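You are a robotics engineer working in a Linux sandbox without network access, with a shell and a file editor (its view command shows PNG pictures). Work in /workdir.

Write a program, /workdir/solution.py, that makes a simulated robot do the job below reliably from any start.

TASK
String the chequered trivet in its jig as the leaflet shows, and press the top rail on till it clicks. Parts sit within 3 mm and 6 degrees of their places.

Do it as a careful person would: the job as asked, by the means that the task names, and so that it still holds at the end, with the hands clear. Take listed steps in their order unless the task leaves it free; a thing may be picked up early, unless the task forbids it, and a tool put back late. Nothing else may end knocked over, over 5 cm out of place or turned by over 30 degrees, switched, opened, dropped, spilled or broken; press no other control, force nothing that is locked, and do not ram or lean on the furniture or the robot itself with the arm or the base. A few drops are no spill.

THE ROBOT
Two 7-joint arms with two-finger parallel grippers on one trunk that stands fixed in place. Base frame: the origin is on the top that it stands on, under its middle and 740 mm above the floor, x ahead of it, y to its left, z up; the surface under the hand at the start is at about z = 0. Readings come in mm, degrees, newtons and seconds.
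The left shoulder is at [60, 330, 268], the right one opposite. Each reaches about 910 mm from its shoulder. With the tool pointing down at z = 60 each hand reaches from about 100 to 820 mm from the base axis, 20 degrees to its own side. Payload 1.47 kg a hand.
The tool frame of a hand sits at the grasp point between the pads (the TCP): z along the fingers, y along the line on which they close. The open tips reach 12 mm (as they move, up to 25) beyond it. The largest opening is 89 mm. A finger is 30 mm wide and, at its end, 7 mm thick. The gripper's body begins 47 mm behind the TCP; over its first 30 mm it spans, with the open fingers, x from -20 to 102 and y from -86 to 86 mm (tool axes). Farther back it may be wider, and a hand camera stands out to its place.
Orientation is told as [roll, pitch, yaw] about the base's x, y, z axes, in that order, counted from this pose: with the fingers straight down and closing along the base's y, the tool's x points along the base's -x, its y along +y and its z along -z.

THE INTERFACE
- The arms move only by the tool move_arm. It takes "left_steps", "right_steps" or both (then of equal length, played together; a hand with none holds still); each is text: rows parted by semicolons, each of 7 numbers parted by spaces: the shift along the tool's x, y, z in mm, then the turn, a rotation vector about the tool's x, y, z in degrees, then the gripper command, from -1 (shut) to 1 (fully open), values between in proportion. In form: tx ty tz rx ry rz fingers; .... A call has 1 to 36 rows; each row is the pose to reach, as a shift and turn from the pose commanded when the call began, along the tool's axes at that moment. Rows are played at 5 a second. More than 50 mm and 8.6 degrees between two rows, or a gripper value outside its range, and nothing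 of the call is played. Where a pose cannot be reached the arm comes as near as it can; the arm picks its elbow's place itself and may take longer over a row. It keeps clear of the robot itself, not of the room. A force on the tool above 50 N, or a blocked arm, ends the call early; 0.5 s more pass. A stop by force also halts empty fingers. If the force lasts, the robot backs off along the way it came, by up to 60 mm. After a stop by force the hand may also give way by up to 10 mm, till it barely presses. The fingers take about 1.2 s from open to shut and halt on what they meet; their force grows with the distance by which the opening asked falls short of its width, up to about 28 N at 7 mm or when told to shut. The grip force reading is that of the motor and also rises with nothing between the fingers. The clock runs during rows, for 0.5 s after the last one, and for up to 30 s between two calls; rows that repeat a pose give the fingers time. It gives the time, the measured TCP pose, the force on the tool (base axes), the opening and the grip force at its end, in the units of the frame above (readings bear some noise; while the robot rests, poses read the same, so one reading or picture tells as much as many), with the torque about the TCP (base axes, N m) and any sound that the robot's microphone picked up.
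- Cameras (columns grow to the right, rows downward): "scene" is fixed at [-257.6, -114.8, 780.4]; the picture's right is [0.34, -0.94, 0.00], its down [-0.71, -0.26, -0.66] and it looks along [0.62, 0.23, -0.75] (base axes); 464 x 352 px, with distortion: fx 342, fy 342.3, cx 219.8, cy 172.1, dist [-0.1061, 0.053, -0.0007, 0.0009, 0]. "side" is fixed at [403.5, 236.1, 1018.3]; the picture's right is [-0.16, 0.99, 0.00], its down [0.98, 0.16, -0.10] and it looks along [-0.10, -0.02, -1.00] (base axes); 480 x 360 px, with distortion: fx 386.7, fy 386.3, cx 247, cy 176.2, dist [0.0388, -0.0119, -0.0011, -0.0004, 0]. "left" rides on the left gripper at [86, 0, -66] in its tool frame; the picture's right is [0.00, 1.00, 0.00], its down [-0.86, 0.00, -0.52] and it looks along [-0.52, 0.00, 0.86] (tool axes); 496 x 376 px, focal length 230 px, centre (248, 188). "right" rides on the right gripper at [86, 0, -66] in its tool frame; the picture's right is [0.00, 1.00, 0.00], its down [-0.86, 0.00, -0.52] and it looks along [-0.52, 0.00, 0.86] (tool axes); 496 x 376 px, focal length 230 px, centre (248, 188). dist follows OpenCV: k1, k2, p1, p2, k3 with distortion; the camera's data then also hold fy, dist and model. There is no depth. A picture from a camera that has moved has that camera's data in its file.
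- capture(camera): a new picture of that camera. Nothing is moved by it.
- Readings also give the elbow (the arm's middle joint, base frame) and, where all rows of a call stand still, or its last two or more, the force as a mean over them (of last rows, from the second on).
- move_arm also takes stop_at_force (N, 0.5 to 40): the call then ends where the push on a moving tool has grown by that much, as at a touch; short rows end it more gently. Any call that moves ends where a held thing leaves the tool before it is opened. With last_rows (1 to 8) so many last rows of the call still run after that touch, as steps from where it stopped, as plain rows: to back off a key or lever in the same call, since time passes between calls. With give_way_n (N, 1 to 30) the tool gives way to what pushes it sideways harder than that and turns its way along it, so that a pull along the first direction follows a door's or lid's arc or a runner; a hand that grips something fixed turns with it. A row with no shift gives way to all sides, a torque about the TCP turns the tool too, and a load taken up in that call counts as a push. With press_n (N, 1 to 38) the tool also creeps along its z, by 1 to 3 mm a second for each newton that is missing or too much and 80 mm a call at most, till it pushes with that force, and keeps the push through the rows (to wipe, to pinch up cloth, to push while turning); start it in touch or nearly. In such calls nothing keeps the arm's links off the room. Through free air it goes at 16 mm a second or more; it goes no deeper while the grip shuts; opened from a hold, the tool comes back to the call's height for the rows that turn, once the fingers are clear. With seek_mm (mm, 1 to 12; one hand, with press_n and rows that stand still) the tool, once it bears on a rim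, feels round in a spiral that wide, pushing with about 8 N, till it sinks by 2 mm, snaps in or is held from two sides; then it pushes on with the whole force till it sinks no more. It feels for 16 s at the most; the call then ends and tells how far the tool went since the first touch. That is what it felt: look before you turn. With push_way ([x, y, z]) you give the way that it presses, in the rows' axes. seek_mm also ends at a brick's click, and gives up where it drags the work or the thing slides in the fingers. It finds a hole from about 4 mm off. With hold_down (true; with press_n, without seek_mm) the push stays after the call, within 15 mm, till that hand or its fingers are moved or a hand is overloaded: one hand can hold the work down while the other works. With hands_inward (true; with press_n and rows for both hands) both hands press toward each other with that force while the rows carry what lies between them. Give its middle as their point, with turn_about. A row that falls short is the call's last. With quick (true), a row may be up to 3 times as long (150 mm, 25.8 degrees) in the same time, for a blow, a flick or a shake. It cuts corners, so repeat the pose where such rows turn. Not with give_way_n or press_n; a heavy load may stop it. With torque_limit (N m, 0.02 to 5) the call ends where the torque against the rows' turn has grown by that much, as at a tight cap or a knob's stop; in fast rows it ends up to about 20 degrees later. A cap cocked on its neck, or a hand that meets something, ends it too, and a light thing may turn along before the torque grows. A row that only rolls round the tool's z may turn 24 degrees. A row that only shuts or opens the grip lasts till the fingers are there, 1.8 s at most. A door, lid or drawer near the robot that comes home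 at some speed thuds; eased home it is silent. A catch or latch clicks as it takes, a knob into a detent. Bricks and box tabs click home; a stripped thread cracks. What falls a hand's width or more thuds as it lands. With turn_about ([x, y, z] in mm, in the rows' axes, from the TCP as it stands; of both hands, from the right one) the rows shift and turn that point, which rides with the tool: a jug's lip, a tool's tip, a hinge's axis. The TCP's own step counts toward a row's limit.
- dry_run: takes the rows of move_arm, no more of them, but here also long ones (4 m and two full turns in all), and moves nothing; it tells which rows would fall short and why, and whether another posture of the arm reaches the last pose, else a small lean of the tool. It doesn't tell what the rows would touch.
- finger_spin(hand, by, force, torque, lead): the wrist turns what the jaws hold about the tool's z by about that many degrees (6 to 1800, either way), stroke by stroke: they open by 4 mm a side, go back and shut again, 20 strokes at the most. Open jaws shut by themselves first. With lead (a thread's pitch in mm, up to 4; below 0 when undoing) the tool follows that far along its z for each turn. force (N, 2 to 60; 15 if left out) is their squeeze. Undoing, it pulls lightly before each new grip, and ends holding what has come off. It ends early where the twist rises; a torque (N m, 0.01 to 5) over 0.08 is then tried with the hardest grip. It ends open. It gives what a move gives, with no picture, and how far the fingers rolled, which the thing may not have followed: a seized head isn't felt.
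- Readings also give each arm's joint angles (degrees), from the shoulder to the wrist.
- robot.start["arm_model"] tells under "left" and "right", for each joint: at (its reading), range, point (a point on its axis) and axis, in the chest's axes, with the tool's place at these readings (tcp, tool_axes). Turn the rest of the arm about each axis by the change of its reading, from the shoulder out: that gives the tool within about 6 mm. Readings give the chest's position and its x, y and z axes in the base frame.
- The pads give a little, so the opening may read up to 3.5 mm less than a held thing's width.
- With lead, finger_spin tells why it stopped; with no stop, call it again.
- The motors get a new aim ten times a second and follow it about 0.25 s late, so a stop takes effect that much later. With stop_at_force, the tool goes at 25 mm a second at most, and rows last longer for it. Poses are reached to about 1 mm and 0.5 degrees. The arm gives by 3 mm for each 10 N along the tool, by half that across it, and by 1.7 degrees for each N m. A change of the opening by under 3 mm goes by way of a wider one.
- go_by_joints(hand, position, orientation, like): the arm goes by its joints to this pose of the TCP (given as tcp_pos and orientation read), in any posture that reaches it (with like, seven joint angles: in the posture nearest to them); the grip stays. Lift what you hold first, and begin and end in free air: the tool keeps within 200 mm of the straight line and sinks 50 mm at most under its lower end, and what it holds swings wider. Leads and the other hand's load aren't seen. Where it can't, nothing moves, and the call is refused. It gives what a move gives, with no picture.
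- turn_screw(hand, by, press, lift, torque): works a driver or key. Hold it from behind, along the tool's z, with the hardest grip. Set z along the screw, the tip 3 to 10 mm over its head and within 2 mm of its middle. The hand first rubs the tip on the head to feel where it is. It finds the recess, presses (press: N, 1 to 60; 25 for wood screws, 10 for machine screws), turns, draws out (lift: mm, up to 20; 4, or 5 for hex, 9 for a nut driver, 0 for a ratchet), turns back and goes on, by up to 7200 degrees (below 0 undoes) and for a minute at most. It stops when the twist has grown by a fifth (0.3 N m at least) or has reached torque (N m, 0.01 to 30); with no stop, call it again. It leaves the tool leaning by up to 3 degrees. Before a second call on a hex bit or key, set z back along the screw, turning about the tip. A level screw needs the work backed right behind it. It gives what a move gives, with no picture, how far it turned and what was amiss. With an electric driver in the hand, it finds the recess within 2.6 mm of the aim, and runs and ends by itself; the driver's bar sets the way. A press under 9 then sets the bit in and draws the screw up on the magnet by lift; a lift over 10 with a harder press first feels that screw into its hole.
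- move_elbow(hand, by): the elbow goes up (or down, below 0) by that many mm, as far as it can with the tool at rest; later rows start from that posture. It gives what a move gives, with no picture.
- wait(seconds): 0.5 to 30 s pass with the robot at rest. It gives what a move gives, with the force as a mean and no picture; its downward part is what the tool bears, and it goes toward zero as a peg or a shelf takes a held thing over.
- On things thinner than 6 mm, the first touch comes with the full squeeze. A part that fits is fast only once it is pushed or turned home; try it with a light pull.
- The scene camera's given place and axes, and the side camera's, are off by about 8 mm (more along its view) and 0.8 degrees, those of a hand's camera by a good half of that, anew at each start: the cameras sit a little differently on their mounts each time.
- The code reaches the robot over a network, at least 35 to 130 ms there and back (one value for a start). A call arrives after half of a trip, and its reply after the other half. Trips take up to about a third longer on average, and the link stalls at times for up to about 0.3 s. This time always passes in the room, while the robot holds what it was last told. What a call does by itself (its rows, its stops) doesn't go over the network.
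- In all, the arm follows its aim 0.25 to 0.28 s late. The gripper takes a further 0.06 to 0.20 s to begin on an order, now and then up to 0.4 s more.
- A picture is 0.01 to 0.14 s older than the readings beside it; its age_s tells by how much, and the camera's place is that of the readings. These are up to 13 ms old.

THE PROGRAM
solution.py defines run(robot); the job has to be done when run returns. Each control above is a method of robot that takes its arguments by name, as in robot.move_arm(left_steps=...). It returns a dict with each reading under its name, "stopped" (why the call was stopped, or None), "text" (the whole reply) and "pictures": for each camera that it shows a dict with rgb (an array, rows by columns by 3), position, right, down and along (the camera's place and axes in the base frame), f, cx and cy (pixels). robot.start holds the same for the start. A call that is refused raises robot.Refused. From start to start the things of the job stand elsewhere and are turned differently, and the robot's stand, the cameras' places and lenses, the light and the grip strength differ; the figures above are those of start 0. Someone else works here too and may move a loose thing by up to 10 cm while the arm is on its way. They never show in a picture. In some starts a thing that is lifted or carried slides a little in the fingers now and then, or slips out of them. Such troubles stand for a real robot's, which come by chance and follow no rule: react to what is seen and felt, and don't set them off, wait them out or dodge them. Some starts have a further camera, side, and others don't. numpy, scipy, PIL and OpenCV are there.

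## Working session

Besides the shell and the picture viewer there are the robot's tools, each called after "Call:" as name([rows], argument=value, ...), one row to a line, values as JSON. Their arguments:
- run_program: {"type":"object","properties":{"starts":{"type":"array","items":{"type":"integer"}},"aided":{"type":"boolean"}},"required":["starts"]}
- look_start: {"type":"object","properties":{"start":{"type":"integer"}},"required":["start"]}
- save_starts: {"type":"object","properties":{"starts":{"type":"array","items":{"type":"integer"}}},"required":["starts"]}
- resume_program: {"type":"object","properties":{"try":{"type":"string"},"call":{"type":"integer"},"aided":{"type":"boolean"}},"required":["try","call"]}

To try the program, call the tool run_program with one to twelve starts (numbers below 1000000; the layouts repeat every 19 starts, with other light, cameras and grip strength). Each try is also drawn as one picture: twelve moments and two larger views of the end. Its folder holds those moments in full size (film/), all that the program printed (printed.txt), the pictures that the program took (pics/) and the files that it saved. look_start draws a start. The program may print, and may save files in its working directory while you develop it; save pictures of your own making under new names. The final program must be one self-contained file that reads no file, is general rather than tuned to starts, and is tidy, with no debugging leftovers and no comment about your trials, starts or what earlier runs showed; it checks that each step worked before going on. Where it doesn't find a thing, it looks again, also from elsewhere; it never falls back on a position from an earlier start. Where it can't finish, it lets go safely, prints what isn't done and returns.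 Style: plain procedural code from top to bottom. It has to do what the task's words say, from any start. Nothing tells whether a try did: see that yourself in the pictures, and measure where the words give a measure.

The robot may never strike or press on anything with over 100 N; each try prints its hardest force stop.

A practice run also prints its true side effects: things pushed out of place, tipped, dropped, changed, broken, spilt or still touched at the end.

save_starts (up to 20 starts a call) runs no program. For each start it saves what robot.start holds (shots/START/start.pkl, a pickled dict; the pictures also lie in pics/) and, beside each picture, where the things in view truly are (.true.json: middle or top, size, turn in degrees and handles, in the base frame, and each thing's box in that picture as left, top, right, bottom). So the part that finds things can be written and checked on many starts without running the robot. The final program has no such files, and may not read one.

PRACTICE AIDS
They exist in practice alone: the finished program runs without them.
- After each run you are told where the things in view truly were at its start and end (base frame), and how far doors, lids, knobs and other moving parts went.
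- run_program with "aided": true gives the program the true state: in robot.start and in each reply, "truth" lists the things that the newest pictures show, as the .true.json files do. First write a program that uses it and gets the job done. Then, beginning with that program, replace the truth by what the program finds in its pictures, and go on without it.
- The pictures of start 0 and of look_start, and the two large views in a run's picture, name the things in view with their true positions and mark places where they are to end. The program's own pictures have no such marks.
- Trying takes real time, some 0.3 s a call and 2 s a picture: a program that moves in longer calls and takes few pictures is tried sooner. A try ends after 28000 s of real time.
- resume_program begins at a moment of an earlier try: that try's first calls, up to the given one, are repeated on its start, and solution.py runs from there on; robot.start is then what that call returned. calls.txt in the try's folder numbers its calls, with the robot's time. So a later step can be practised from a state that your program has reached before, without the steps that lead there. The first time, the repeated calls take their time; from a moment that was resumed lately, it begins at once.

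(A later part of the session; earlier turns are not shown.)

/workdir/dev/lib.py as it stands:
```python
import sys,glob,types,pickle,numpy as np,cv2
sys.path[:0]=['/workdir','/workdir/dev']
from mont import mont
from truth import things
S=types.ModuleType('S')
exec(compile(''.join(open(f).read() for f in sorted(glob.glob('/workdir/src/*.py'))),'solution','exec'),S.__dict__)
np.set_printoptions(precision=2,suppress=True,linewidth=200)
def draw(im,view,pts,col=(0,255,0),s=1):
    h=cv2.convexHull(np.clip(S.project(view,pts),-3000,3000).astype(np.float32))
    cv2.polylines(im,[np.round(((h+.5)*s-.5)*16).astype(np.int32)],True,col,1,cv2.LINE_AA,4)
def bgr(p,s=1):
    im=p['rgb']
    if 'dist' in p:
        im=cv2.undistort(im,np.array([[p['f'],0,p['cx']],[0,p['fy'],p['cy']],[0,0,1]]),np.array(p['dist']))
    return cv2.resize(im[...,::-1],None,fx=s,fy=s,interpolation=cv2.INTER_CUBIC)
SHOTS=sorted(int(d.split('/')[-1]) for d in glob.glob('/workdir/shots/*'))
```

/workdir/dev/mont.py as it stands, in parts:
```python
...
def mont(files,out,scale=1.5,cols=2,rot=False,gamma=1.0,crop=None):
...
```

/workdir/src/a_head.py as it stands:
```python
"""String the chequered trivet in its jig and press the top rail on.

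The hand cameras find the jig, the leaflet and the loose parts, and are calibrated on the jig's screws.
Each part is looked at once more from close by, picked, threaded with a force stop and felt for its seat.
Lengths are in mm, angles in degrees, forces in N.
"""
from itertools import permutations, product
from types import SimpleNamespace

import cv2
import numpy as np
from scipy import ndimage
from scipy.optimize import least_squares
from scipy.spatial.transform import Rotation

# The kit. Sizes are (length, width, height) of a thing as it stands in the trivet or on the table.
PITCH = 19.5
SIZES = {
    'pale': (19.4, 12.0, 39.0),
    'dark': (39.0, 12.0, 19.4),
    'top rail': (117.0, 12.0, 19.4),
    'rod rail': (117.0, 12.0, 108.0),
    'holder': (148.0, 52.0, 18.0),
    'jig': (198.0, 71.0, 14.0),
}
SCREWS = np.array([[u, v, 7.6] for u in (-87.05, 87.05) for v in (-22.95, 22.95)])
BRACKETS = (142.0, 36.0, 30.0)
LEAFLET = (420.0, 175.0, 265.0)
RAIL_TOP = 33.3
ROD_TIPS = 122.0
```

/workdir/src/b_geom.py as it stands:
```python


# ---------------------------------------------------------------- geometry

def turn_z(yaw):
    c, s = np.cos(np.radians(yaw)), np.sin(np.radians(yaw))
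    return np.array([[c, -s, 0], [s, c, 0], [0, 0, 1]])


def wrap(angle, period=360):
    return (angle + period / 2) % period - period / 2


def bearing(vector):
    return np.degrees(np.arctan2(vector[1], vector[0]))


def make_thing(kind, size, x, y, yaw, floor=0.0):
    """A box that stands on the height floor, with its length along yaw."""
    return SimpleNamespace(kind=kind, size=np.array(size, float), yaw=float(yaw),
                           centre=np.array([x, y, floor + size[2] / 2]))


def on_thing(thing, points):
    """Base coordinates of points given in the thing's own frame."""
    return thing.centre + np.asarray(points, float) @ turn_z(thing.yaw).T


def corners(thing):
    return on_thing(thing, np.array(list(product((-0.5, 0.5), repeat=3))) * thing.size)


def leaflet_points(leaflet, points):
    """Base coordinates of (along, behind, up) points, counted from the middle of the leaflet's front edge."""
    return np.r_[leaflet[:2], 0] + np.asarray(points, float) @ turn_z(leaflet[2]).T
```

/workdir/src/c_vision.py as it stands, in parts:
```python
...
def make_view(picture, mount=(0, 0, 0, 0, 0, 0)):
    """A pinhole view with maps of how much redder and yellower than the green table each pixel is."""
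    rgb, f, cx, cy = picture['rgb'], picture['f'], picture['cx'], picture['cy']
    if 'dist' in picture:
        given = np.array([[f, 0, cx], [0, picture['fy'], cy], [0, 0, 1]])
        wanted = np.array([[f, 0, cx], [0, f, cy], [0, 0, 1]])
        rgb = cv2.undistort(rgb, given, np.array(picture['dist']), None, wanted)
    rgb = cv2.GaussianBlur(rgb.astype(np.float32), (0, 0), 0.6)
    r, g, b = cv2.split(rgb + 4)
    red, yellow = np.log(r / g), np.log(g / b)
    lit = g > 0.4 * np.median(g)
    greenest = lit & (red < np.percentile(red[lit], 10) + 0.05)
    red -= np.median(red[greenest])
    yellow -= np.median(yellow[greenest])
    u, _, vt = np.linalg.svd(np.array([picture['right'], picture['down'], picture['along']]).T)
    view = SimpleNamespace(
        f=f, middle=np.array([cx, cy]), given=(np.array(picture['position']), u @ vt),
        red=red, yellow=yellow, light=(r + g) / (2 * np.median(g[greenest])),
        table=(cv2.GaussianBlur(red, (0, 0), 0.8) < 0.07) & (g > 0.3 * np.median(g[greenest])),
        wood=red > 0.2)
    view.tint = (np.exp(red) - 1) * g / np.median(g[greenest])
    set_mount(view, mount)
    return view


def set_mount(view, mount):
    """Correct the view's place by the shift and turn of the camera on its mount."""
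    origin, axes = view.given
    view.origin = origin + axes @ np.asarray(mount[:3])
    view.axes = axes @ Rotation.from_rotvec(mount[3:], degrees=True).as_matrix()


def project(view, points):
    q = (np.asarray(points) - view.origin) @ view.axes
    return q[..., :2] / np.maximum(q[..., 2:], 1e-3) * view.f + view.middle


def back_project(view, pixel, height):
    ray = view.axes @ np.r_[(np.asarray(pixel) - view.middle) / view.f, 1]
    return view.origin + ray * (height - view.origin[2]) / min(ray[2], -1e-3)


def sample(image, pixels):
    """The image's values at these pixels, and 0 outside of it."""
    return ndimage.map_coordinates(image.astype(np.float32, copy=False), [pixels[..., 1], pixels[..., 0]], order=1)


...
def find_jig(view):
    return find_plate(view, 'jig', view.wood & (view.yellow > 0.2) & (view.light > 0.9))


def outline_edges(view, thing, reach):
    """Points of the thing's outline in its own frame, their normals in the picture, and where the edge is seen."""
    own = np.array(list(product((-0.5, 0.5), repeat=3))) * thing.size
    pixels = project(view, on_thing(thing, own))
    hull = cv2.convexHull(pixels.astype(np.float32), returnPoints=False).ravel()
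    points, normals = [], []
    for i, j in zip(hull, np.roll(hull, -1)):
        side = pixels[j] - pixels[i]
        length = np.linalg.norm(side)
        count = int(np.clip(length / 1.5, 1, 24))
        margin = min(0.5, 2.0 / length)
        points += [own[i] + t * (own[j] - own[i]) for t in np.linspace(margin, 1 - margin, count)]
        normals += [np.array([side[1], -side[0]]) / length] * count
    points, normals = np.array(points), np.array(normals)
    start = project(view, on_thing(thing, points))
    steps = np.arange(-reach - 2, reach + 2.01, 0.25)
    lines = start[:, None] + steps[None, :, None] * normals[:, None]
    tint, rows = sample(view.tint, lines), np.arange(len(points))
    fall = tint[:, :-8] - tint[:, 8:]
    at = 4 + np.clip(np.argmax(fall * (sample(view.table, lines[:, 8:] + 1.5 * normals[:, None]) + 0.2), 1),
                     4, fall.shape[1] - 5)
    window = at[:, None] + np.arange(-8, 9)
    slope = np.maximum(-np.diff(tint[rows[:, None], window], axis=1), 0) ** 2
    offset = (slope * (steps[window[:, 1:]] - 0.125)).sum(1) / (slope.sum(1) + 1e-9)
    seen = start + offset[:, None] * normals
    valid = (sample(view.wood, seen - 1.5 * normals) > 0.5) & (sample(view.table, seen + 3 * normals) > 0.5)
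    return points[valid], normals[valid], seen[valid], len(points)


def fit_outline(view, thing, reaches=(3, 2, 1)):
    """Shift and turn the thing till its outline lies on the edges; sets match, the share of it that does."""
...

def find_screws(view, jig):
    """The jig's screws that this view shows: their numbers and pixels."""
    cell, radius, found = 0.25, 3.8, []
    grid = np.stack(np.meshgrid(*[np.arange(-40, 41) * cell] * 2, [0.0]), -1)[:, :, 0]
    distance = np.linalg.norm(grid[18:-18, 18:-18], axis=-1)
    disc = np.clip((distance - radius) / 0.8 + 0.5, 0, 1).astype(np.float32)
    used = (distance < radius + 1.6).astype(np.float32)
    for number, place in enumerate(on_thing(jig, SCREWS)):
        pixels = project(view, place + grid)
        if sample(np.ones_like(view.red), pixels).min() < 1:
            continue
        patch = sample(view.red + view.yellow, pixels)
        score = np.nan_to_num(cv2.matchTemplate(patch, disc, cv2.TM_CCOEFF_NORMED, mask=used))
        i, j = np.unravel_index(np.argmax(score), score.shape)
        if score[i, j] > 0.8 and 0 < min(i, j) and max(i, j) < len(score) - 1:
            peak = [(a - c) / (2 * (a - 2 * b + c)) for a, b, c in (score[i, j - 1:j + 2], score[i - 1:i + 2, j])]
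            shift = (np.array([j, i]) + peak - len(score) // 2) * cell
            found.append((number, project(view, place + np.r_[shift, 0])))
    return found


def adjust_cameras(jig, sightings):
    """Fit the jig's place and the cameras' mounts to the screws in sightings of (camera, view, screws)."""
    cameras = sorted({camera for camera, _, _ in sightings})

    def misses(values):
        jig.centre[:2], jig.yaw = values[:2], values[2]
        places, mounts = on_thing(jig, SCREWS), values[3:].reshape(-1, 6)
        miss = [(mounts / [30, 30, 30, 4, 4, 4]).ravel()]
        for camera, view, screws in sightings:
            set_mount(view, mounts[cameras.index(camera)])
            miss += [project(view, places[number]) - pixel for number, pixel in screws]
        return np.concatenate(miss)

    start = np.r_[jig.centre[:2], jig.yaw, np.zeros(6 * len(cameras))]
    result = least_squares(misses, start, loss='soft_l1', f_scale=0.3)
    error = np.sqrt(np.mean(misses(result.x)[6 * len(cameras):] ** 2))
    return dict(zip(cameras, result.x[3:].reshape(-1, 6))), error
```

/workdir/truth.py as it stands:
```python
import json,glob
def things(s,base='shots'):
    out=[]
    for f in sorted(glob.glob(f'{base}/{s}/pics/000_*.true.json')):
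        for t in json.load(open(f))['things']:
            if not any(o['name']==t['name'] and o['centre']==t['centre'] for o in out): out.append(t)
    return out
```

```bash
cd /workdir && cat > dev/t_cal.py <<'E'
from lib import *
X,pts=pickle.load(open('dev/ba17.pkl','rb'))
def exact(name,xy):
    q=pts[np.linalg.norm(pts[:,:2]-xy,axis=1)<13][:,:2]
    return q.mean(0) if len(q)==(1 if 'pale' in name else 2) else np.array(xy)
E=[]
for s in [17,74,93,112,131,150,169,188]:
    L=pickle.load(open(f'runs/009_start{s}/log.pkl','rb'))
    sig=[]
    for t,r in L:
        if t[0]=='v' and r['pictures']:
            c,p=list(r['pictures'].items())[0];v=S.make_view(p)
            sc,j=S.find_jig(v);S.fit_outline(v,j,(6,3,2));sw=S.find_screws(v,j)
            if t!='v0': sig.append((c,v,sw))
            #print(t,c,round(sc,2),j.centre,round(j.yaw,1),round(j.match,2),len(sw))
    M,err=S.adjust_cameras(j,sig)
    print(s,[len(x[2]) for x in sig],j.centre,round(j.yaw,2),round(err,2),M)
    out=[]
    for i,(t,r) in enumerate(L):
        if t=='look':
            c,p=list(r['pictures'].items())[0];v=S.make_view(p,M[c])
            tcp=np.array(L[i-1][1][c+'_tcp_pos']);yaw=L[i-1][1][c+'_orientation'][2]
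            T=min([x for x in L[i-1][1]['truth']+r['truth'] if 'leaflet' not in x['name']],key=lambda x:np.linalg.norm(x['centre'][:2]-tcp[:2]))
            k='pale' if 'pale' in T['name'] else 'dark' if 'dark' in T['name'] else 'top rail' if 'top' in T['name'] else 'holder'
            if T['tilt']: continue
            c0=exact(T['name'],np.array(T['centre'][:2]))
            th=S.make_thing(k,S.SIZES[k],c0[0]+1.5,c0[1]-1.5,T['yaw']+5);S.fit_outline(v,th)
            e=S.turn_z(yaw)[:2,:2].T@(th.centre[:2]-c0);E.append((k,e[0],e[1],S.wrap(th.yaw-T['yaw'],180),th.match))
            out.append(f'{k[0]}({e[0]:.1f},{e[1]:.1f},{E[-1][3]:.0f},{th.match:.2f})')
    print('   ',' '.join(out))
for k in S.SIZES:
    a=np.array([e[1:] for e in E if e[0]==k])
    if len(a): print(k,a.mean(0),a.std(0))
E
python dev/t_cal.py
```

```text
17 [4, 4, 4, 4, 4, 4] [329.57  -9.63   7.  ] 89.31 0.33 {'left': array([ 2.99,  0.87,  2.61, -0.69, -0.48,  0.11]), 'right': array([ 2.1 , -2.76, -7.22, -0.82, -0.13,  0.38])}
    h(1.2,0.0,-1,0.78) p(-0.5,0.7,-1,0.86) p(-0.7,-0.1,-1,0.80) d(0.2,-0.1,-1,0.82) d(-0.3,0.1,-2,0.83) d(-0.3,0.1,-1,0.86) p(-0.5,-0.9,0,0.80) t(1.4,0.5,-1,0.91) d(3.0,-1.9,-1,0.82) d(1.7,0.1,-1,0.82) p(1.6,-0.3,-1,0.84) t(0.7,-0.5,-1,0.91)
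74 [2, 4, 4, 2, 2, 2] [329.22  -9.51   7.  ] 89.8 0.23 {'left': array([ -0.43,  -2.9 , -13.11,  -0.69,  -0.34,  -0.15]), 'right': array([-1.16,  3.51, -4.91, -0.56,  0.47,  0.07])}
    h(1.0,0.4,-1,0.75) p(1.6,0.4,1,0.71) p(1.2,0.2,0,0.74) d(-0.9,-0.2,-0,0.79) d(-1.3,0.1,-1,0.81) d(-0.7,0.4,-0,0.85) p(-0.1,0.4,1,0.80) t(0.3,-0.1,-0,0.91) d(3.2,-1.6,-0,0.81) d(2.2,-0.1,-1,0.83) p(-3.0,0.1,-0,0.78) t(0.6,-0.5,-0,0.90)
93 [3, 4, 4, 3, 4, 4] [329.39 -10.1    7.  ] 89.95 0.31 {'left': array([-2.97, -0.15,  2.04,  0.49,  0.04,  0.32]), 'right': array([-1.49, -0.1 , -1.62, -0.3 ,  0.16,  0.16])}
    h(-0.1,-0.1,-0,0.78) p(0.9,0.4,-1,0.76) p(0.7,0.2,-1,0.80) d(2.1,-0.3,-0,0.83) d(-1.1,-0.3,-0,0.83) d(-0.8,-0.5,-0,0.84) p(0.8,-0.3,-2,0.87) t(1.3,-0.4,-0,0.89) d(3.3,-1.4,-0,0.83) d(2.0,-0.7,-0,0.85) p(1.2,-2.9,-1,0.78) t(1.8,-0.2,0,0.90)
112 [4, 4, 4, 3, 4, 2] [329.93 -10.52   7.  ] 89.51 0.28 {'left': array([ 0.76,  1.32, -8.15,  0.69,  0.32,  0.32]), 'right': array([-5.73,  4.12,  1.16,  0.29,  0.13,  0.6 ])}
    h(0.8,-0.4,-1,0.80) p(-0.7,-0.1,-2,0.85) p(-0.6,-0.7,-1,0.86) d(-1.1,-0.3,-0,0.83) d(-1.0,-0.1,-1,0.83) d(-0.9,-0.3,-1,0.87) p(0.5,-0.6,-1,0.88) t(2.0,0.1,-1,0.89) d(0.5,-1.0,-1,0.80) d(2.6,-0.3,-1,0.80) p(2.8,-0.7,-0,0.67) t(1.7,-0.3,-1,0.92)
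131 [4, 4, 4, 4, 4, 4] [329.51  -9.73   7.  ] 89.97 0.23 {'left': array([-2.6 , -0.24, -2.48, -0.63,  0.26, -0.18]), 'right': array([-3.11, -0.75, -1.98, -0.67,  0.47,  0.4 ])}
    h(1.2,-0.0,-1,0.79) p(-0.5,0.5,-1,0.82) p(-0.6,-0.3,0,0.83) d(-1.0,-0.6,0,0.79) d(-0.7,-0.1,-1,0.81) d(-0.5,-0.1,-0,0.84) p(1.9,0.3,1,0.82) t(1.0,0.3,-0,0.90) d(3.8,-0.9,-0,0.82) d(1.1,0.1,-0,0.81) p(1.6,-0.7,-1,0.83) t(1.3,0.4,-0,0.90)
150 [2, 2, 2, 4, 4, 4] [330.03 -10.05   7.  ] 90.12 0.21 {'left': array([ 1.59,  1.74,  1.53,  0.13, -0.13, -0.48]), 'right': array([ 3.67,  3.72, -7.52,  0.54, -1.11, -0.91])}
    h(0.5,-0.2,-0,0.79) p(-0.5,-0.2,0,0.82) p(-0.8,-0.2,-1,0.80) d(-0.4,-0.3,0,0.81) d(-0.7,0.0,-0,0.81) d(-0.5,-0.4,0,0.83) p(-0.4,-0.4,1,0.80) t(1.5,0.3,-0,0.87) d(1.9,-1.4,-0,0.72) d(3.1,-0.6,-0,0.82) p(-0.5,-0.2,3,0.86) t(1.1,-0.5,-0,0.86)
169 [4, 4, 4, 4, 4, 4] [329.88 -10.48   7.  ] 89.71 0.27 {'left': array([ 0.96, -3.17, -2.81, -0.01, -0.02,  0.59]), 'right': array([-1.94,  4.85, -2.23,  0.28,  0.1 , -0.22])}
    h(0.8,-0.1,-1,0.80) p(-0.7,0.4,-1,0.86) p(-1.4,-0.3,-2,0.84) d(1.3,-0.7,0,0.81) d(0.4,-0.2,-2,0.83) d(-1.0,-0.3,-1,0.87) p(-0.7,-0.0,-1,0.88) t(1.5,0.3,-0,0.91) d(3.8,-1.3,-1,0.78) d(-0.8,-0.7,-1,0.82) p(2.5,-1.1,0,0.82) t(2.3,0.1,-1,0.88)
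188 [2, 4, 2, 3, 3, 4] [329.87 -10.08   7.  ] 89.61 0.17 {'left': array([ 0.38, -2.  , -5.02,  0.43, -0.68, -0.08]), 'right': array([ 2.63,  0.83, -7.24, -0.45, -0.29,  0.19])}
    h(0.8,-0.8,-1,0.81) p(-1.1,-0.3,-1,0.86) p(-0.5,-0.7,-1,0.84) d(-0.6,-0.6,0,0.85) d(-1.1,-0.7,-1,0.84) d(-0.7,-0.5,-1,0.85) p(-1.0,-0.0,-0,0.83) t(2.4,0.3,-1,0.86) d(4.7,-1.0,-1,0.77) d(1.9,0.2,-1,0.86) p(0.1,1.1,5,0.84) t(1.8,-0.0,-1,0.87)
pale [ 0.08 -0.19 -0.18  0.82] [1.24 0.68 1.29 0.05]
dark [ 0.65 -0.46 -0.52  0.82] [1.74 0.52 0.48 0.03]
top rail [ 1.42 -0.   -0.47  0.89] [0.56 0.34 0.33 0.02]
holder [ 0.79 -0.14 -0.62  0.79] [0.4  0.32 0.3  0.02]
```

```bash
cd /workdir && cat > dev/t2.py <<'E'
from lib import *
rows=[]
for s in [17,74,93,112,150,188]:
    L=pickle.load(open(f'runs/009_start{s}/log.pkl','rb'))
    row=[];row2=[]
    for t,r in L:
        if t in('v1','v2','v3') and r['pictures']:
            c,p=list(r['pictures'].items())[0];v=S.make_view(p)
            sc,j=S.find_jig(v);S.fit_outline(v,j,(6,3,2))
            for P in S.on_thing(j,S.SCREWS)[[0,3]]:
                u,w=np.round(S.project(v,P)).astype(int);u=np.clip(u,9,486);w=np.clip(w,9,366)
                row.append(cv2.resize(p['rgb'][w-9:w+9,u-9:u+9,::-1],None,fx=7,fy=7,interpolation=cv2.INTER_NEAREST))
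                f=(v.red+v.yellow)[w-9:w+9,u-9:u+9]
                row2.append(cv2.resize(cv2.cvtColor(np.clip(f*220,0,255).astype(np.uint8),8),None,fx=7,fy=7,interpolation=cv2.INTER_NEAREST))
    rows+=[np.hstack(row),np.hstack(row2)]
cv2.imwrite('v/a.png',np.vstack(rows))
E
python dev/t2.py
```

```text
(no output)
```

View /workdir/v/a.png

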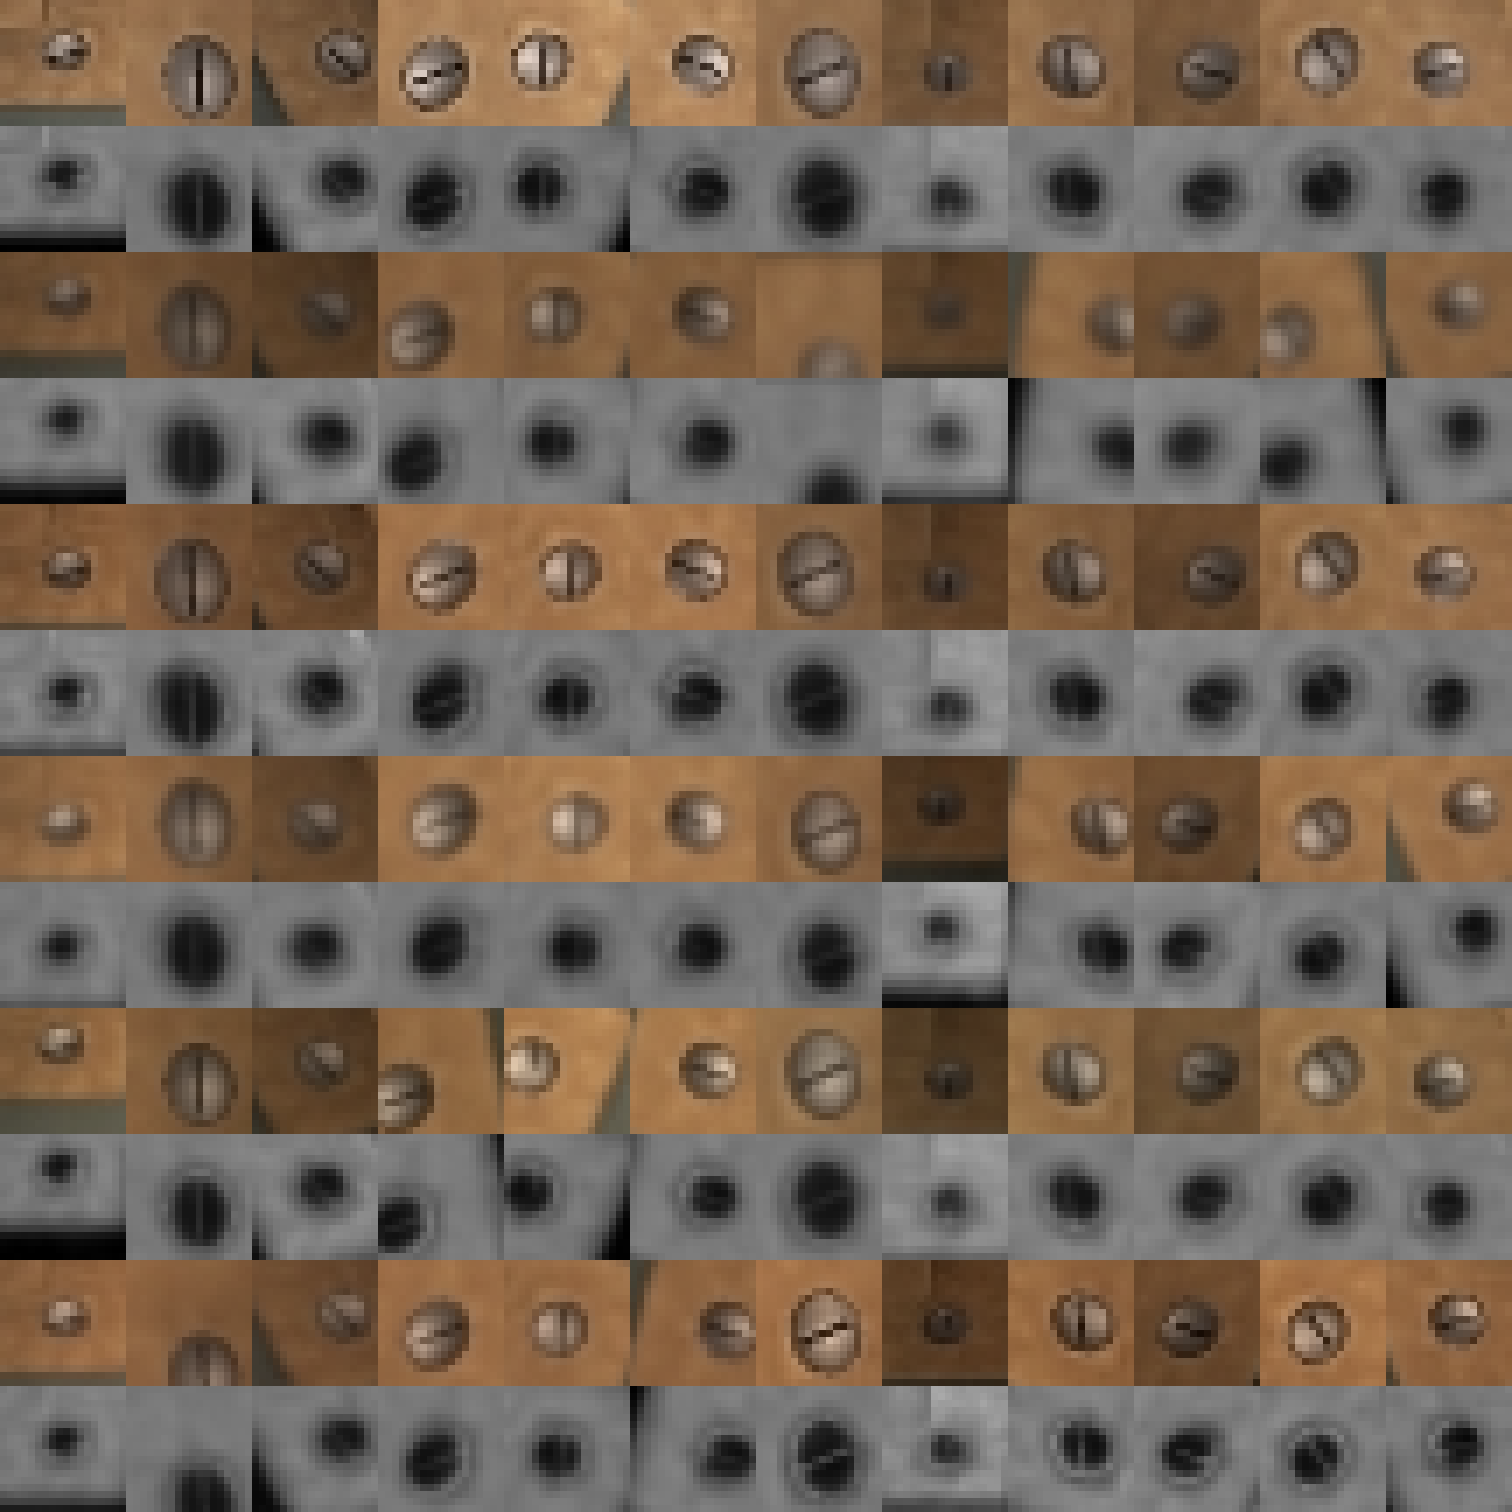

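```bash
cd /workdir && python - <<'E'
import re
s=open('src/c_vision.py').read()
a=s.index('def find_screws');b=s.index('def adjust_cameras')
s=s[:a]+'''def find_disc(view, image, place, radius, reach):
    """The pixel of a level disc near place that is darker in this image than its surround, or None."""
    cell = 0.25
    rim, search = int((radius + 1.6) / cell), int(reach / cell)
    steps = np.arange(-rim - search, rim + search + 1) * cell
    grid = np.stack(np.meshgrid(steps, steps, [0.0]), -1)[:, :, 0]
    distance = np.linalg.norm(grid[search:-search, search:-search], axis=-1)
    disc = np.clip((distance - radius) / 1.6 + 0.5, 0, 1).astype(np.float32)
    used = (distance < radius + 1.6).astype(np.float32)
    score = cv2.matchTemplate(sample(image, project(view, place + grid), 3), disc, cv2.TM_CCOEFF_NORMED, mask=used)
    score = np.nan_to_num(score, posinf=0, neginf=0)
    i, j = np.unravel_index(np.argmax(score), score.shape)
    if score[i, j] < 0.8 or min(i, j) == 0 or max(i, j) == 2 * search:
        return None
    peak = [(a - c) / (2 * (a - 2 * b + c)) for a, b, c in (score[i, j - 1:j + 2], score[i - 1:i + 2, j])]
    return project(view, place + np.r_[(np.array([j, i]) + peak - search) * cell, 0])


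'''+s[b:]
s=s.replace('''def sample(image, pixels):''','''def sample(image, pixels, order=1):''').replace("[pixels[..., 1], pixels[..., 0]], order=1)","[pixels[..., 1], pixels[..., 0]], order=order)")
s=s.replace("    set_mount(view, mount)\n    return view","    view.warmth = (np.exp(red + yellow) - 1) * b / np.median(b[greenest])\n    set_mount(view, mount)\n    return view")
open('src/c_vision.py','w').write(s)
E
cat > dev/t_cal2.py <<'E'
from lib import *
from scipy.optimize import least_squares
def holes(k): return np.array([[0,0,19.5]]) if k=='pale' else np.array([[-9.75,0,9.7],[9.75,0,9.7]])
def kind(n): return 'pale' if 'pale' in n else 'dark' if 'dark' in n else 'top rail' if 'top' in n else 'holder' if 'holder' in n else None
def ba(views,jig,parts,M,usescrew=True,useholes=True,img='warmth',fixjig=False,fz=False):
    for reach in (8,3,2):
        obs=[]
        for c,v in views:
            S.set_mount(v,M[c])
            for th in [jig]+(parts if useholes and reach<8 else []):
                for P in (S.SCREWS if th is jig else holes(th.kind)):
                    W=S.on_thing(th,P);d=W-v.origin
                    if np.linalg.norm(d)>400 or -d[2]<.65*np.linalg.norm(d): continue
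                    if th is jig: px=S.find_disc(v,getattr(v,img) if img!='ratio' else v.red+v.yellow,W,3.8,reach)
                    else: px=S.find_disc(v,v.light,W,2.2,reach)
                    if px is not None: obs.append((c,v,th,P,px))
        T=[jig]+parts
        x0=np.r_[M['left'],M['right'],np.concatenate([np.r_[t.centre[:2],t.yaw] for t in T]),0]
        def res(x):
            for i,t in enumerate(T): t.centre[:2]=x[12+3*i:14+3*i];t.yaw=x[14+3*i]
            for c,v in views: S.set_mount(v,x[:6] if c=='left' else x[6:12])
            r=[S.project(v,S.on_thing(t,P+[0,0,x[-1]*(t is jig)]))-px for c,v,t,P,px in obs]
            return np.concatenate(r+[x[:12]/np.tile([20,20,30,2,2,2],2),(x-x0)[12:-1]*.01,x[-1:]*(.01 if fz else 30)]+([(x[12:15]-[330,-10,90])*10] if fixjig else []))
        x=least_squares(res,x0,loss='soft_l1',f_scale=.2).x;r=res(x)[:2*len(obs)].reshape(-1,2)
        M={'left':x[:6],'right':x[6:12]}
    sc=np.array([o[2] is jig for o in obs])
    return M,(int(sc.sum()),round(float(np.sqrt((r[sc]**2).mean())),2),int((~sc).sum()),round(float(np.median(np.abs(r[~sc])))*1.48,2) if (~sc).any() else 0,round(float(x[-1]),2))
def lookerr(p,M0,M1,P):
    v=S.make_view(p,M0);px=S.project(v,P);S.set_mount(v,M1);return S.back_project(v,px,P[2])-P
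REF={}
if __name__=='__main__':
  for s in [17,74,93,112,131,150,169,188]:
    L=pickle.load(open(f'runs/009_start{s}/log.pkl','rb'))
    V=[(t,c,S.make_view(p),p) for t,r in L if t[0]=='v' for c,p in r['pictures'].items()]
    mk=lambda:(S.make_thing('jig',S.SIZES['jig'],330,-10,90),[S.make_thing(kind(t['name']),S.SIZES[kind(t['name'])],*t['centre'][:2],t['yaw']) for t in things(17) if 'block' in t['name']])
    M0={'left':np.zeros(6),'right':np.zeros(6)}
    jig,parts=mk();ref,info=ba([(c,v) for t,c,v,p in V],jig,parts,M0,fz=True)
    print(s,'full',jig.centre[:2],round(jig.yaw,2),info,ref);REF[s]=ref
    looks={c:(p,np.r_[L[i-1][1][c+'_tcp_pos'][:2],25]) for i,(t,r) in enumerate(L) if t=='look' for c,p in r['pictures'].items()}
    for img in('warmth','ratio'):
        jig,parts=mk();M,info=ba([(c,v) for t,c,v,p in V if t!='v0'],jig,[],M0,img=img)
        print('    ',img,jig.centre[:2],round(jig.yaw,2),info,[lookerr(p,ref[c],M[c],P)[:2] for c,(p,P) in looks.items()])
  pickle.dump(REF,open('dev/ref.pkl','wb'))
E
time python dev/t_cal2.py
```

```text
17 full [329.95  -9.49] 89.74 (24, 0.36, 51, 0.27, -1.11) {'left': array([ 1.37,  3.31,  3.91, -0.  , -0.04, -0.19]), 'right': array([ 2.14, -0.92, -5.28, -0.23, -0.04, -0.03])}
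     warmth [329.81  -9.47] 89.57 (24, 0.34, 0, 0, -0.0) [array([-0.13,  0.  ]), array([-0.07, -0.22])]
     ratio [329.6   -9.64] 89.57 (24, 0.34, 0, 0, -0.0) [array([-0.15,  0.05]), array([-0.1 , -0.39])]
74 full [329.71  -9.71] 90.3 (24, 0.3, 52, 0.24, -1.1) {'left': array([-2.24, -2.92, -9.31, -0.54,  0.11, -0.33]), 'right': array([ 0.47,  4.02, -2.76, -0.32,  0.2 , -0.47])}
     warmth [329.57  -9.69] 89.92 (24, 0.28, 0, 0, -0.0) [array([-0.14,  0.07]), array([-0.06, -0.16])]
     ratio [329.43  -9.89] 89.9 (24, 0.31, 0, 0, -0.0) [array([-0.25,  0.18]), array([-0.04, -0.36])]
93 full [329.68  -9.95] 90.07 (24, 0.26, 50, 0.26, -1.08) {'left': array([-2.44, -2.51,  3.23, -0.01, -0.07,  0.16]), 'right': array([ 0.21,  0.23, -0.34, -0.11, -0.19, -0.19])}
     warmth [329.63 -10.03] 90.04 (24, 0.27, 0, 0, -0.0) [array([-0.21,  0.15]), array([-0.07, -0.14])]
     ratio [329.37 -10.08] 90.1 (24, 0.34, 0, 0, -0.0) [array([-0.26,  0.17]), array([-0.06, -0.25])]
112 full [330.04 -10.11] 90.19 (24, 0.29, 52, 0.25, -0.11) {'left': array([ 0.53, -2.1 , -7.08, -0.04,  0.51, -0.33]), 'right': array([-5.26,  4.52,  1.71,  0.47,  0.14, -0.15])}
     warmth [330.03 -10.25] 89.9 (24, 0.25, 0, 0, 0.0) [array([-0.03,  0.06]), array([ 0.03, -0.08])]
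     ratio [329.9  -10.33] 89.85 (24, 0.31, 0, 0, -0.0) [array([-0.21,  0.21]), array([ 0.05, -0.2 ])]
131 full [329.88  -9.55] 90.13 (24, 0.27, 52, 0.21, -0.59) {'left': array([-3.2 ,  1.7 , -1.27, -0.09,  0.42, -0.32]), 'right': array([-0.94,  0.5 , -0.83, -0.27,  0.03,  0.05])}
     warmth [329.76  -9.62] 89.86 (24, 0.22, 0, 0, -0.0) [array([-0.05, -0.04]), array([-0.12, -0.12])]
     ratio [329.5   -9.75] 89.91 (24, 0.24, 0, 0, -0.0) [array([-0.14,  0.01]), array([-0.16, -0.28])]
150 full [330.27  -9.97] 90.29 (24, 0.28, 51, 0.25, -0.13) {'left': array([ 1.75,  1.58,  2.51,  0.2 , -0.16, -0.61]), 'right': array([-0.93,  1.97, -9.53, -0.11,  0.03, -0.58])}
     warmth [330.33 -10.06] 89.85 (24, 0.25, 0, 0, 0.0) [array([0.03, 0.12]), array([-0.02, -0.12])]
     ratio [330.19 -10.2 ] 89.84 (24, 0.3, 0, 0, -0.0) [array([-0.09,  0.21]), array([-0.03, -0.32])]
169 full [330.02 -10.34] 90.36 (24, 0.23, 52, 0.2, -0.27) {'left': array([ 1.63, -4.33, -2.07, -0.22, -0.06, -0.08]), 'right': array([-0.91,  4.74, -1.57,  0.32,  0.02, -0.98])}
     warmth [330.   -10.42] 89.72 (24, 0.2, 0, 0, -0.0) [array([0.04, 0.06]), array([-0.12, -0.11])]
     ratio [329.86 -10.46] 89.78 (24, 0.28, 0, 0, -0.0) [array([-0.05,  0.17]), array([-0.15, -0.19])]
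188 full [329.99  -9.98] 89.49 (24, 0.28, 53, 0.18, -0.11) {'left': array([-0.77, -2.9 , -4.21,  0.3 , -0.39, -0.  ]), 'right': array([-1.47,  0.97, -7.12, -0.34,  0.49,  0.55])}
     warmth [330.07  -9.98] 89.55 (24, 0.24, 0, 0, -0.0) [array([-0.01, -0.03]), array([0.22, 0.05])]
     ratio [329.77 -10.15] 89.63 (22, 0.27, 0, 0, -0.0) [array([-0.18,  0.16]), array([ 0.17, -0.19])]
real	0m23.650s
user	0m32.980s
sys	0m0.092s
```

```bash
cd /workdir && cat > dev/t_edge.py <<'E'
from lib import *
from t_cal2 import holes,kind
REF=pickle.load(open('dev/ref.pkl','rb'))
E=[];ims=[]
for s in REF:
    L=pickle.load(open(f'runs/009_start{s}/log.pkl','rb'));out=[];row=[]
    for i,(t,r) in enumerate(L):
        if t=='look':
            c,p=list(r['pictures'].items())[0];v=S.make_view(p,REF[s][c])
            tcp=np.array(L[i-1][1][c+'_tcp_pos']);yaw=L[i-1][1][c+'_orientation'][2]
            T=min([x for x in r['truth'] if kind(x['name'])],key=lambda x:np.linalg.norm(x['centre'][:2]-tcp[:2]));k=kind(T['name'])
            if T['tilt']: continue
            c0=np.array(T['centre'][:2]);Z=S.turn_z(yaw)[:2,:2].T
            th=S.make_thing(k,S.SIZES[k],c0[0]+1.5,c0[1]-1.5,T['yaw']+5);S.fit_outline(v,th)
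            e=Z@(th.centre[:2]-c0);h=[np.nan]*2
            if k in('pale','dark'):
                px=[(S.find_disc(v,v.light,W,2.2,3),W) for W in S.on_thing(th,holes(k))]
                if all(q is not None for q,W in px): h=Z@(np.mean([S.back_project(v,q,W[2]) for q,W in px],0)[:2]-c0)
            E.append((k,*e,*h,e[0]-h[0],e[1]-h[1]));out.append(f'{k[0]}({e[0]:.1f}|{h[0]:.1f})')
            if len(row)<5 and len(out) in(1,2,4,9,8) :
                im=bgr(p,6);im=(255*(im/255)**.7).astype(np.uint8);draw(im,v,S.corners(th),s=6)
                u,w=(S.project(v,th.centre)*6).astype(int)
                if k in('pale','dark'): row.append(im[w-130:w+130,u-70:u+70])
                else:
                    a,b=[(S.project(v,S.on_thing(th,[[q*th.size[0]/2,0,0]])[0])*6).astype(int) for q in(-1,1)]
                    if a[1]>b[1]:a,b=b,a
                    row.append(np.vstack([im[q[1]-65:q[1]+65,q[0]-70:q[0]+70] for q in(a,b)]))
    print(s,' '.join(out));ims.append(np.hstack(row))
for k in S.SIZES:
    a=np.array([e[1:] for e in E if e[0]==k])
    if len(a): print(k,np.nanmean(a,0),np.nanstd(a,0),np.isnan(a[:,2]).sum(),len(a))
mont(ims,'v/a.png',1,2)
E
python dev/t_edge.py 2>&1 | grep -v -i warn
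```

```text
  if len(a): print(k,np.nanmean(a,0),np.nanstd(a,0),np.isnan(a[:,2]).sum(),len(a))
  var = nanvar(a, axis=axis, dtype=dtype, out=out, ddof=ddof,
17 h(1.0|nan) p(-0.2|0.5) p(-0.2|0.6) d(-0.4|0.6) d(-0.5|0.5) d(-0.2|0.5) p(1.5|-0.0) t(1.3|nan) d(1.0|-1.8) d(1.4|-0.7) p(-1.3|-0.7) t(0.7|nan)
74 h(1.8|nan) p(1.9|0.4) p(-0.8|0.3) d(2.8|nan) d(-1.4|0.2) d(-0.6|0.2) p(1.7|0.1) t(0.7|nan) d(2.1|nan) d(2.1|-0.6) p(1.2|-0.0) t(1.0|nan)
93 h(0.3|nan) p(1.4|-0.2) p(1.5|0.0) d(2.0|-0.9) d(-1.0|0.1) d(-0.4|-0.0) p(1.0|-0.2) t(1.3|nan) d(1.9|-0.4) d(1.8|0.1) p(-1.0|-0.1) t(1.8|nan)
112 h(1.2|nan) p(1.1|0.1) p(-0.5|0.5) d(-1.2|0.1) d(-0.9|0.2) d(-0.5|0.2) p(-1.0|-0.4) t(1.8|nan) d(3.8|nan) d(2.3|0.4) p(-0.0|0.9) t(1.5|nan)
131 h(1.1|nan) p(1.6|0.5) p(-0.1|0.6) d(2.6|nan) d(-0.8|0.1) d(-0.2|0.4) p(1.4|0.3) t(0.9|nan) d(2.3|nan) d(1.1|-0.6) p(0.9|-0.1) t(1.2|nan)
150 h(0.5|nan) p(-0.5|0.1) p(-0.6|0.4) d(2.9|-0.0) d(-0.9|0.1) d(-0.4|0.3) p(1.3|-0.1) t(1.9|nan) d(1.4|-0.6) d(3.8|0.2) p(0.8|-0.4) t(1.5|nan)
169 h(1.0|nan) p(-0.6|0.1) p(-1.1|-0.0) d(1.5|-0.5) d(-1.3|-0.1) d(-0.6|0.0) p(-1.0|-0.4) t(1.5|nan) d(2.6|nan) d(-1.0|-0.1) p(1.2|0.1) t(2.3|nan)
188 h(0.9|nan) p(0.7|-0.4) p(-0.2|0.6) d(-0.8|0.2) d(-1.2|-0.1) d(-0.5|0.2) p(0.5|-0.8) t(2.1|nan) d(2.0|-0.7) d(1.5|-0.2) p(0.7|0.1) t(1.6|nan)
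pale [ 0.35 -0.08  0.07 -0.13  0.28  0.05] [0.98 0.45 0.39 0.44 1.04 0.07] 0 32
dark [ 0.7  -0.31 -0.08 -0.24  0.42 -0.06] [1.55 0.39 0.48 0.4  1.65 0.09] 6 40
top rail [1.44 0.04  nan  nan  nan  nan] [0.46 0.42  nan  nan  nan  nan] 16 16
holder [ 0.98 -0.13   nan   nan   nan   nan] [0.42 0.3   nan  nan  nan  nan] 8 8
```

View /workdir/v/a.png

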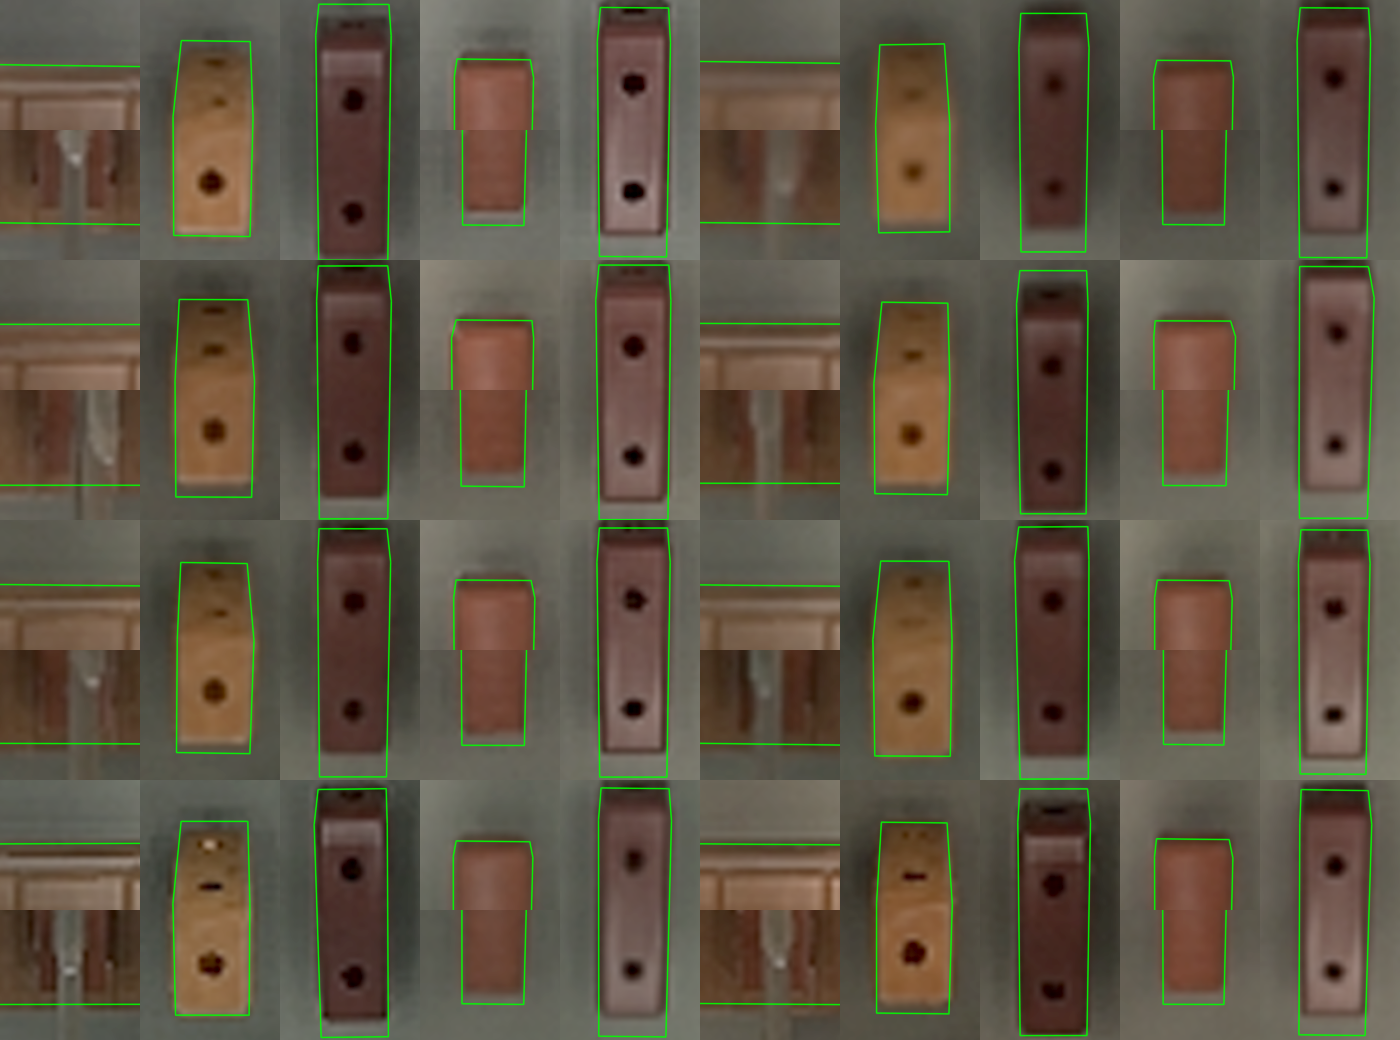

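```bash
cd /workdir && python - <<'E'
s=open('src/c_vision.py').read()
a=s.index('def outline_edges');b=s.index('def find_disc')
s=s[:a]+'''def outline_edges(view, thing, trim, reach):
    """Points of the thing's outline in its own frame, their normals in the picture, and where the edge is seen."""
    pixels = project(view, on_thing(thing, UNIT_BOX * (thing.size - trim)))
    hull = cv2.convexHull(pixels.astype(np.float32), returnPoints=False).ravel()
    points, normals = [], []
    for i, j in zip(hull, np.roll(hull, -1)):
        side = pixels[j] - pixels[i]
        length = np.linalg.norm(side) + 1e-6
        count = int(np.clip(length / 1.5, 1, 24))
        margin = min(0.5, 2.0 / length)
        points += [UNIT_BOX[i] + t * (UNIT_BOX[j] - UNIT_BOX[i]) for t in np.linspace(margin, 1 - margin, count)]
        normals += [np.array([side[1], -side[0]]) / length] * count
    points, normals = np.array(points), np.array(normals)
    start = project(view, on_thing(thing, points * (thing.size - trim)))
    steps = np.arange(-reach - 2, reach + 2.01, 0.25)
    lines = start[:, None] + steps[None, :, None] * normals[:, None]
    red, rows = sample(view.red, lines), np.arange(len(points))
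    fall = (red[:, :-8] - red[:, 8:]) * (sample(view.table, lines[:, 8:] + 2 * normals[:, None]) + 0.2)
    window = 8 + np.argmax(fall[:, 4:-4], 1)[:, None] + np.arange(-8, 9)
    slope = np.maximum(-np.diff(red[rows[:, None], window], axis=1), 0) ** 2
    offset = (slope * (steps[window[:, 1:]] - 0.125)).sum(1) / (slope.sum(1) + 1e-9)
    seen = start + offset[:, None] * normals
    valid = (sample(view.wood, seen - 1.5 * normals) > 0.5) & (sample(view.table, seen + 3 * normals) > 0.5)
    return points[valid], normals[valid], seen[valid], len(points)


def fit_outline(view, thing, reaches=(3, 2, 1)):
    """Shift and turn the thing till its outline lies on the edges; sets match, the share of it that does."""
    thing.match, trim = 0.0, BEVEL.copy()
    for reach in reaches:
        points, normals, seen, count = outline_edges(view, thing, trim, reach)
        if len(points) < 8:
            return thing
        start = np.r_[thing.centre[:2], thing.yaw, BEVEL[:2]]

        def misses(values):
            thing.centre[:2], thing.yaw, trim[:2] = values[:2], values[2], values[3:]
            miss = ((seen - project(view, on_thing(thing, points * (thing.size - trim)))) * normals).sum(1)
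            return np.r_[miss / (1 + miss ** 2) ** 0.25, (values - start) * [0.02, 0.02, 0.02, 0.4, 0.6]]

        left = misses(least_squares(misses, start, method='lm', max_nfev=60).x)[:-5]
    wrong_size = np.sum(np.maximum(np.abs(trim - BEVEL) - 1.5, 0) ** 2)
    thing.match = float(np.exp(-0.5 * (left / 0.7) ** 2).sum() / count * np.exp(-wrong_size / 8))
    thing.trim = trim
    return thing


'''+s[b:]
open('src/c_vision.py','w').write(s)
s=open('src/a_head.py').read()
s+='''UNIT_BOX = np.array(list(product((-0.5, 0.5), repeat=3)))
BEVEL = np.array([1.5, 0.0, 1.5])
'''
open('src/a_head.py','w').write(s)
s=open('src/b_geom.py').read()
s=s.replace("np.array(list(product((-0.5, 0.5), repeat=3))) * thing.size","UNIT_BOX * thing.size")
open('src/b_geom.py','w').write(s)
s=open('dev/t_edge.py').read()
s=s.replace("e[1]-h[1]))","e[1]-h[1],*th.trim[:2],th.match))")
open('dev/t_edge.py','w').write(s)
E
python dev/t_edge.py 2>/dev/null
```

```text
17 h(2.1|nan) p(1.1|0.5) p(0.9|0.6) d(1.0|0.6) d(0.9|0.5) d(1.0|0.5) p(0.9|-0.0) t(-0.2|nan) d(-0.8|-1.8) d(-0.1|-0.7) p(-0.1|-0.7) t(-0.7|nan)
74 h(2.2|nan) p(1.3|0.4) p(0.5|0.3) d(0.3|-0.3) d(0.6|0.2) d(0.7|0.2) p(1.1|0.1) t(-0.6|nan) d(-0.2|-1.6) d(0.2|-0.6) p(0.6|-0.0) t(-0.2|nan)
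93 h(1.5|nan) p(0.8|-0.2) p(0.6|0.0) d(-0.3|-0.9) d(0.6|0.1) d(0.4|-0.0) p(0.6|-0.2) t(-0.2|nan) d(0.6|-0.4) d(0.5|0.1) p(0.3|-0.1) t(0.7|nan)
112 h(2.0|nan) p(0.6|0.1) p(0.6|0.4) d(0.5|0.1) d(0.7|0.2) d(0.6|0.2) p(0.3|-0.4) t(0.5|nan) d(1.2|-0.4) d(0.9|0.4) p(1.4|0.9) t(0.3|nan)
131 h(2.1|nan) p(1.0|0.5) p(1.1|0.6) d(0.1|-0.4) d(0.6|0.0) d(1.1|0.4) p(0.9|0.3) t(-0.3|nan) d(-0.1|-1.2) d(0.0|-0.6) p(0.5|-0.1) t(-0.3|nan)
150 h(1.5|nan) p(0.6|0.1) p(0.7|0.4) d(0.6|-0.0) d(0.7|0.2) d(0.8|0.3) p(0.6|-0.1) t(0.3|nan) d(0.7|-0.6) d(1.5|0.2) p(0.1|-0.4) t(0.2|nan)
169 h(1.7|nan) p(0.5|0.1) p(0.2|-0.0) d(-0.1|-0.5) d(0.6|-0.1) d(0.6|0.0) p(0.3|-0.4) t(0.3|nan) d(0.9|-0.5) d(0.7|-0.0) p(0.6|0.1) t(0.9|nan)
188 h(1.7|nan) p(0.1|-0.4) p(1.0|0.6) d(0.8|0.2) d(0.5|-0.1) d(0.5|0.2) p(-0.1|-0.8) t(0.5|nan) d(0.9|-0.7) d(0.4|-0.2) p(0.7|0.1) t(0.2|nan)
pale [ 0.64 -0.05  0.07 -0.13  0.57  0.08  0.94 -1.51  0.9 ] [0.37 0.46 0.39 0.44 0.22 0.16 0.37 0.32 0.03] 0 32
dark [ 0.53 -0.31 -0.17 -0.25  0.71 -0.06  3.35 -0.05  0.89] [0.44 0.39 0.53 0.41 0.34 0.12 0.47 0.28 0.07] 0 40
top rail [ 0.09  0.04   nan   nan   nan   nan  1.95 -0.35  0.98] [0.45 0.42  nan  nan  nan  nan 0.24 0.08 0.  ] 16 16
holder [ 1.84 -0.08   nan   nan   nan   nan -1.99  0.23  0.52] [0.26 0.31  nan  nan  nan  nan 0.24 0.12 0.06] 8 8
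```

```bash
cd /workdir && cat > dev/t3.py <<'E'
from lib import *
REF=pickle.load(open('dev/ref.pkl','rb'))
L=pickle.load(open(f'runs/009_start17/log.pkl','rb'))
ims=[]
pics=[(c,p) for t,r in L if t in('look',) for c,p in r['pictures'].items()]
V=[(t,c,p) for t,r in L if t[0]=='v' for c,p in r['pictures'].items()]
for (c,p),z in [(pics[0],18),(pics[0],26),(V[7][1:],18),(V[7][1:],26)]:
    v=S.make_view(p,REF[17][c]);h=S.make_thing('holder',S.SIZES['holder'],410,182,-88)
    u,w=np.meshgrid(np.arange(-90,90,.2),np.arange(-45,45,.2))
    px=S.project(v,S.on_thing(h,np.stack([u,w,u*0+z-9],-1))).astype(np.float32)
    im=cv2.remap(p['rgb'][...,::-1],px[...,0],px[...,1],cv2.INTER_CUBIC);im=(255*np.clip(im/170,0,1)**.8).astype(np.uint8).copy()
    for a in range(-80,90,10): cv2.line(im,((a+90)*5,0),((a+90)*5,12),(0,255,255));cv2.line(im,((a+90)*5,220),((a+90)*5,230),(0,255,255))
    for a in range(-40,45,10): cv2.line(im,(0,(a+45)*5),(12,(a+45)*5),(0,255,255))
    cv2.rectangle(im,(80,95),(820,355),(0,255,0));ims.append(im)
mont(ims,'v/a.png',1,2)
E
python dev/t3.py
```

```text
(no output)
```

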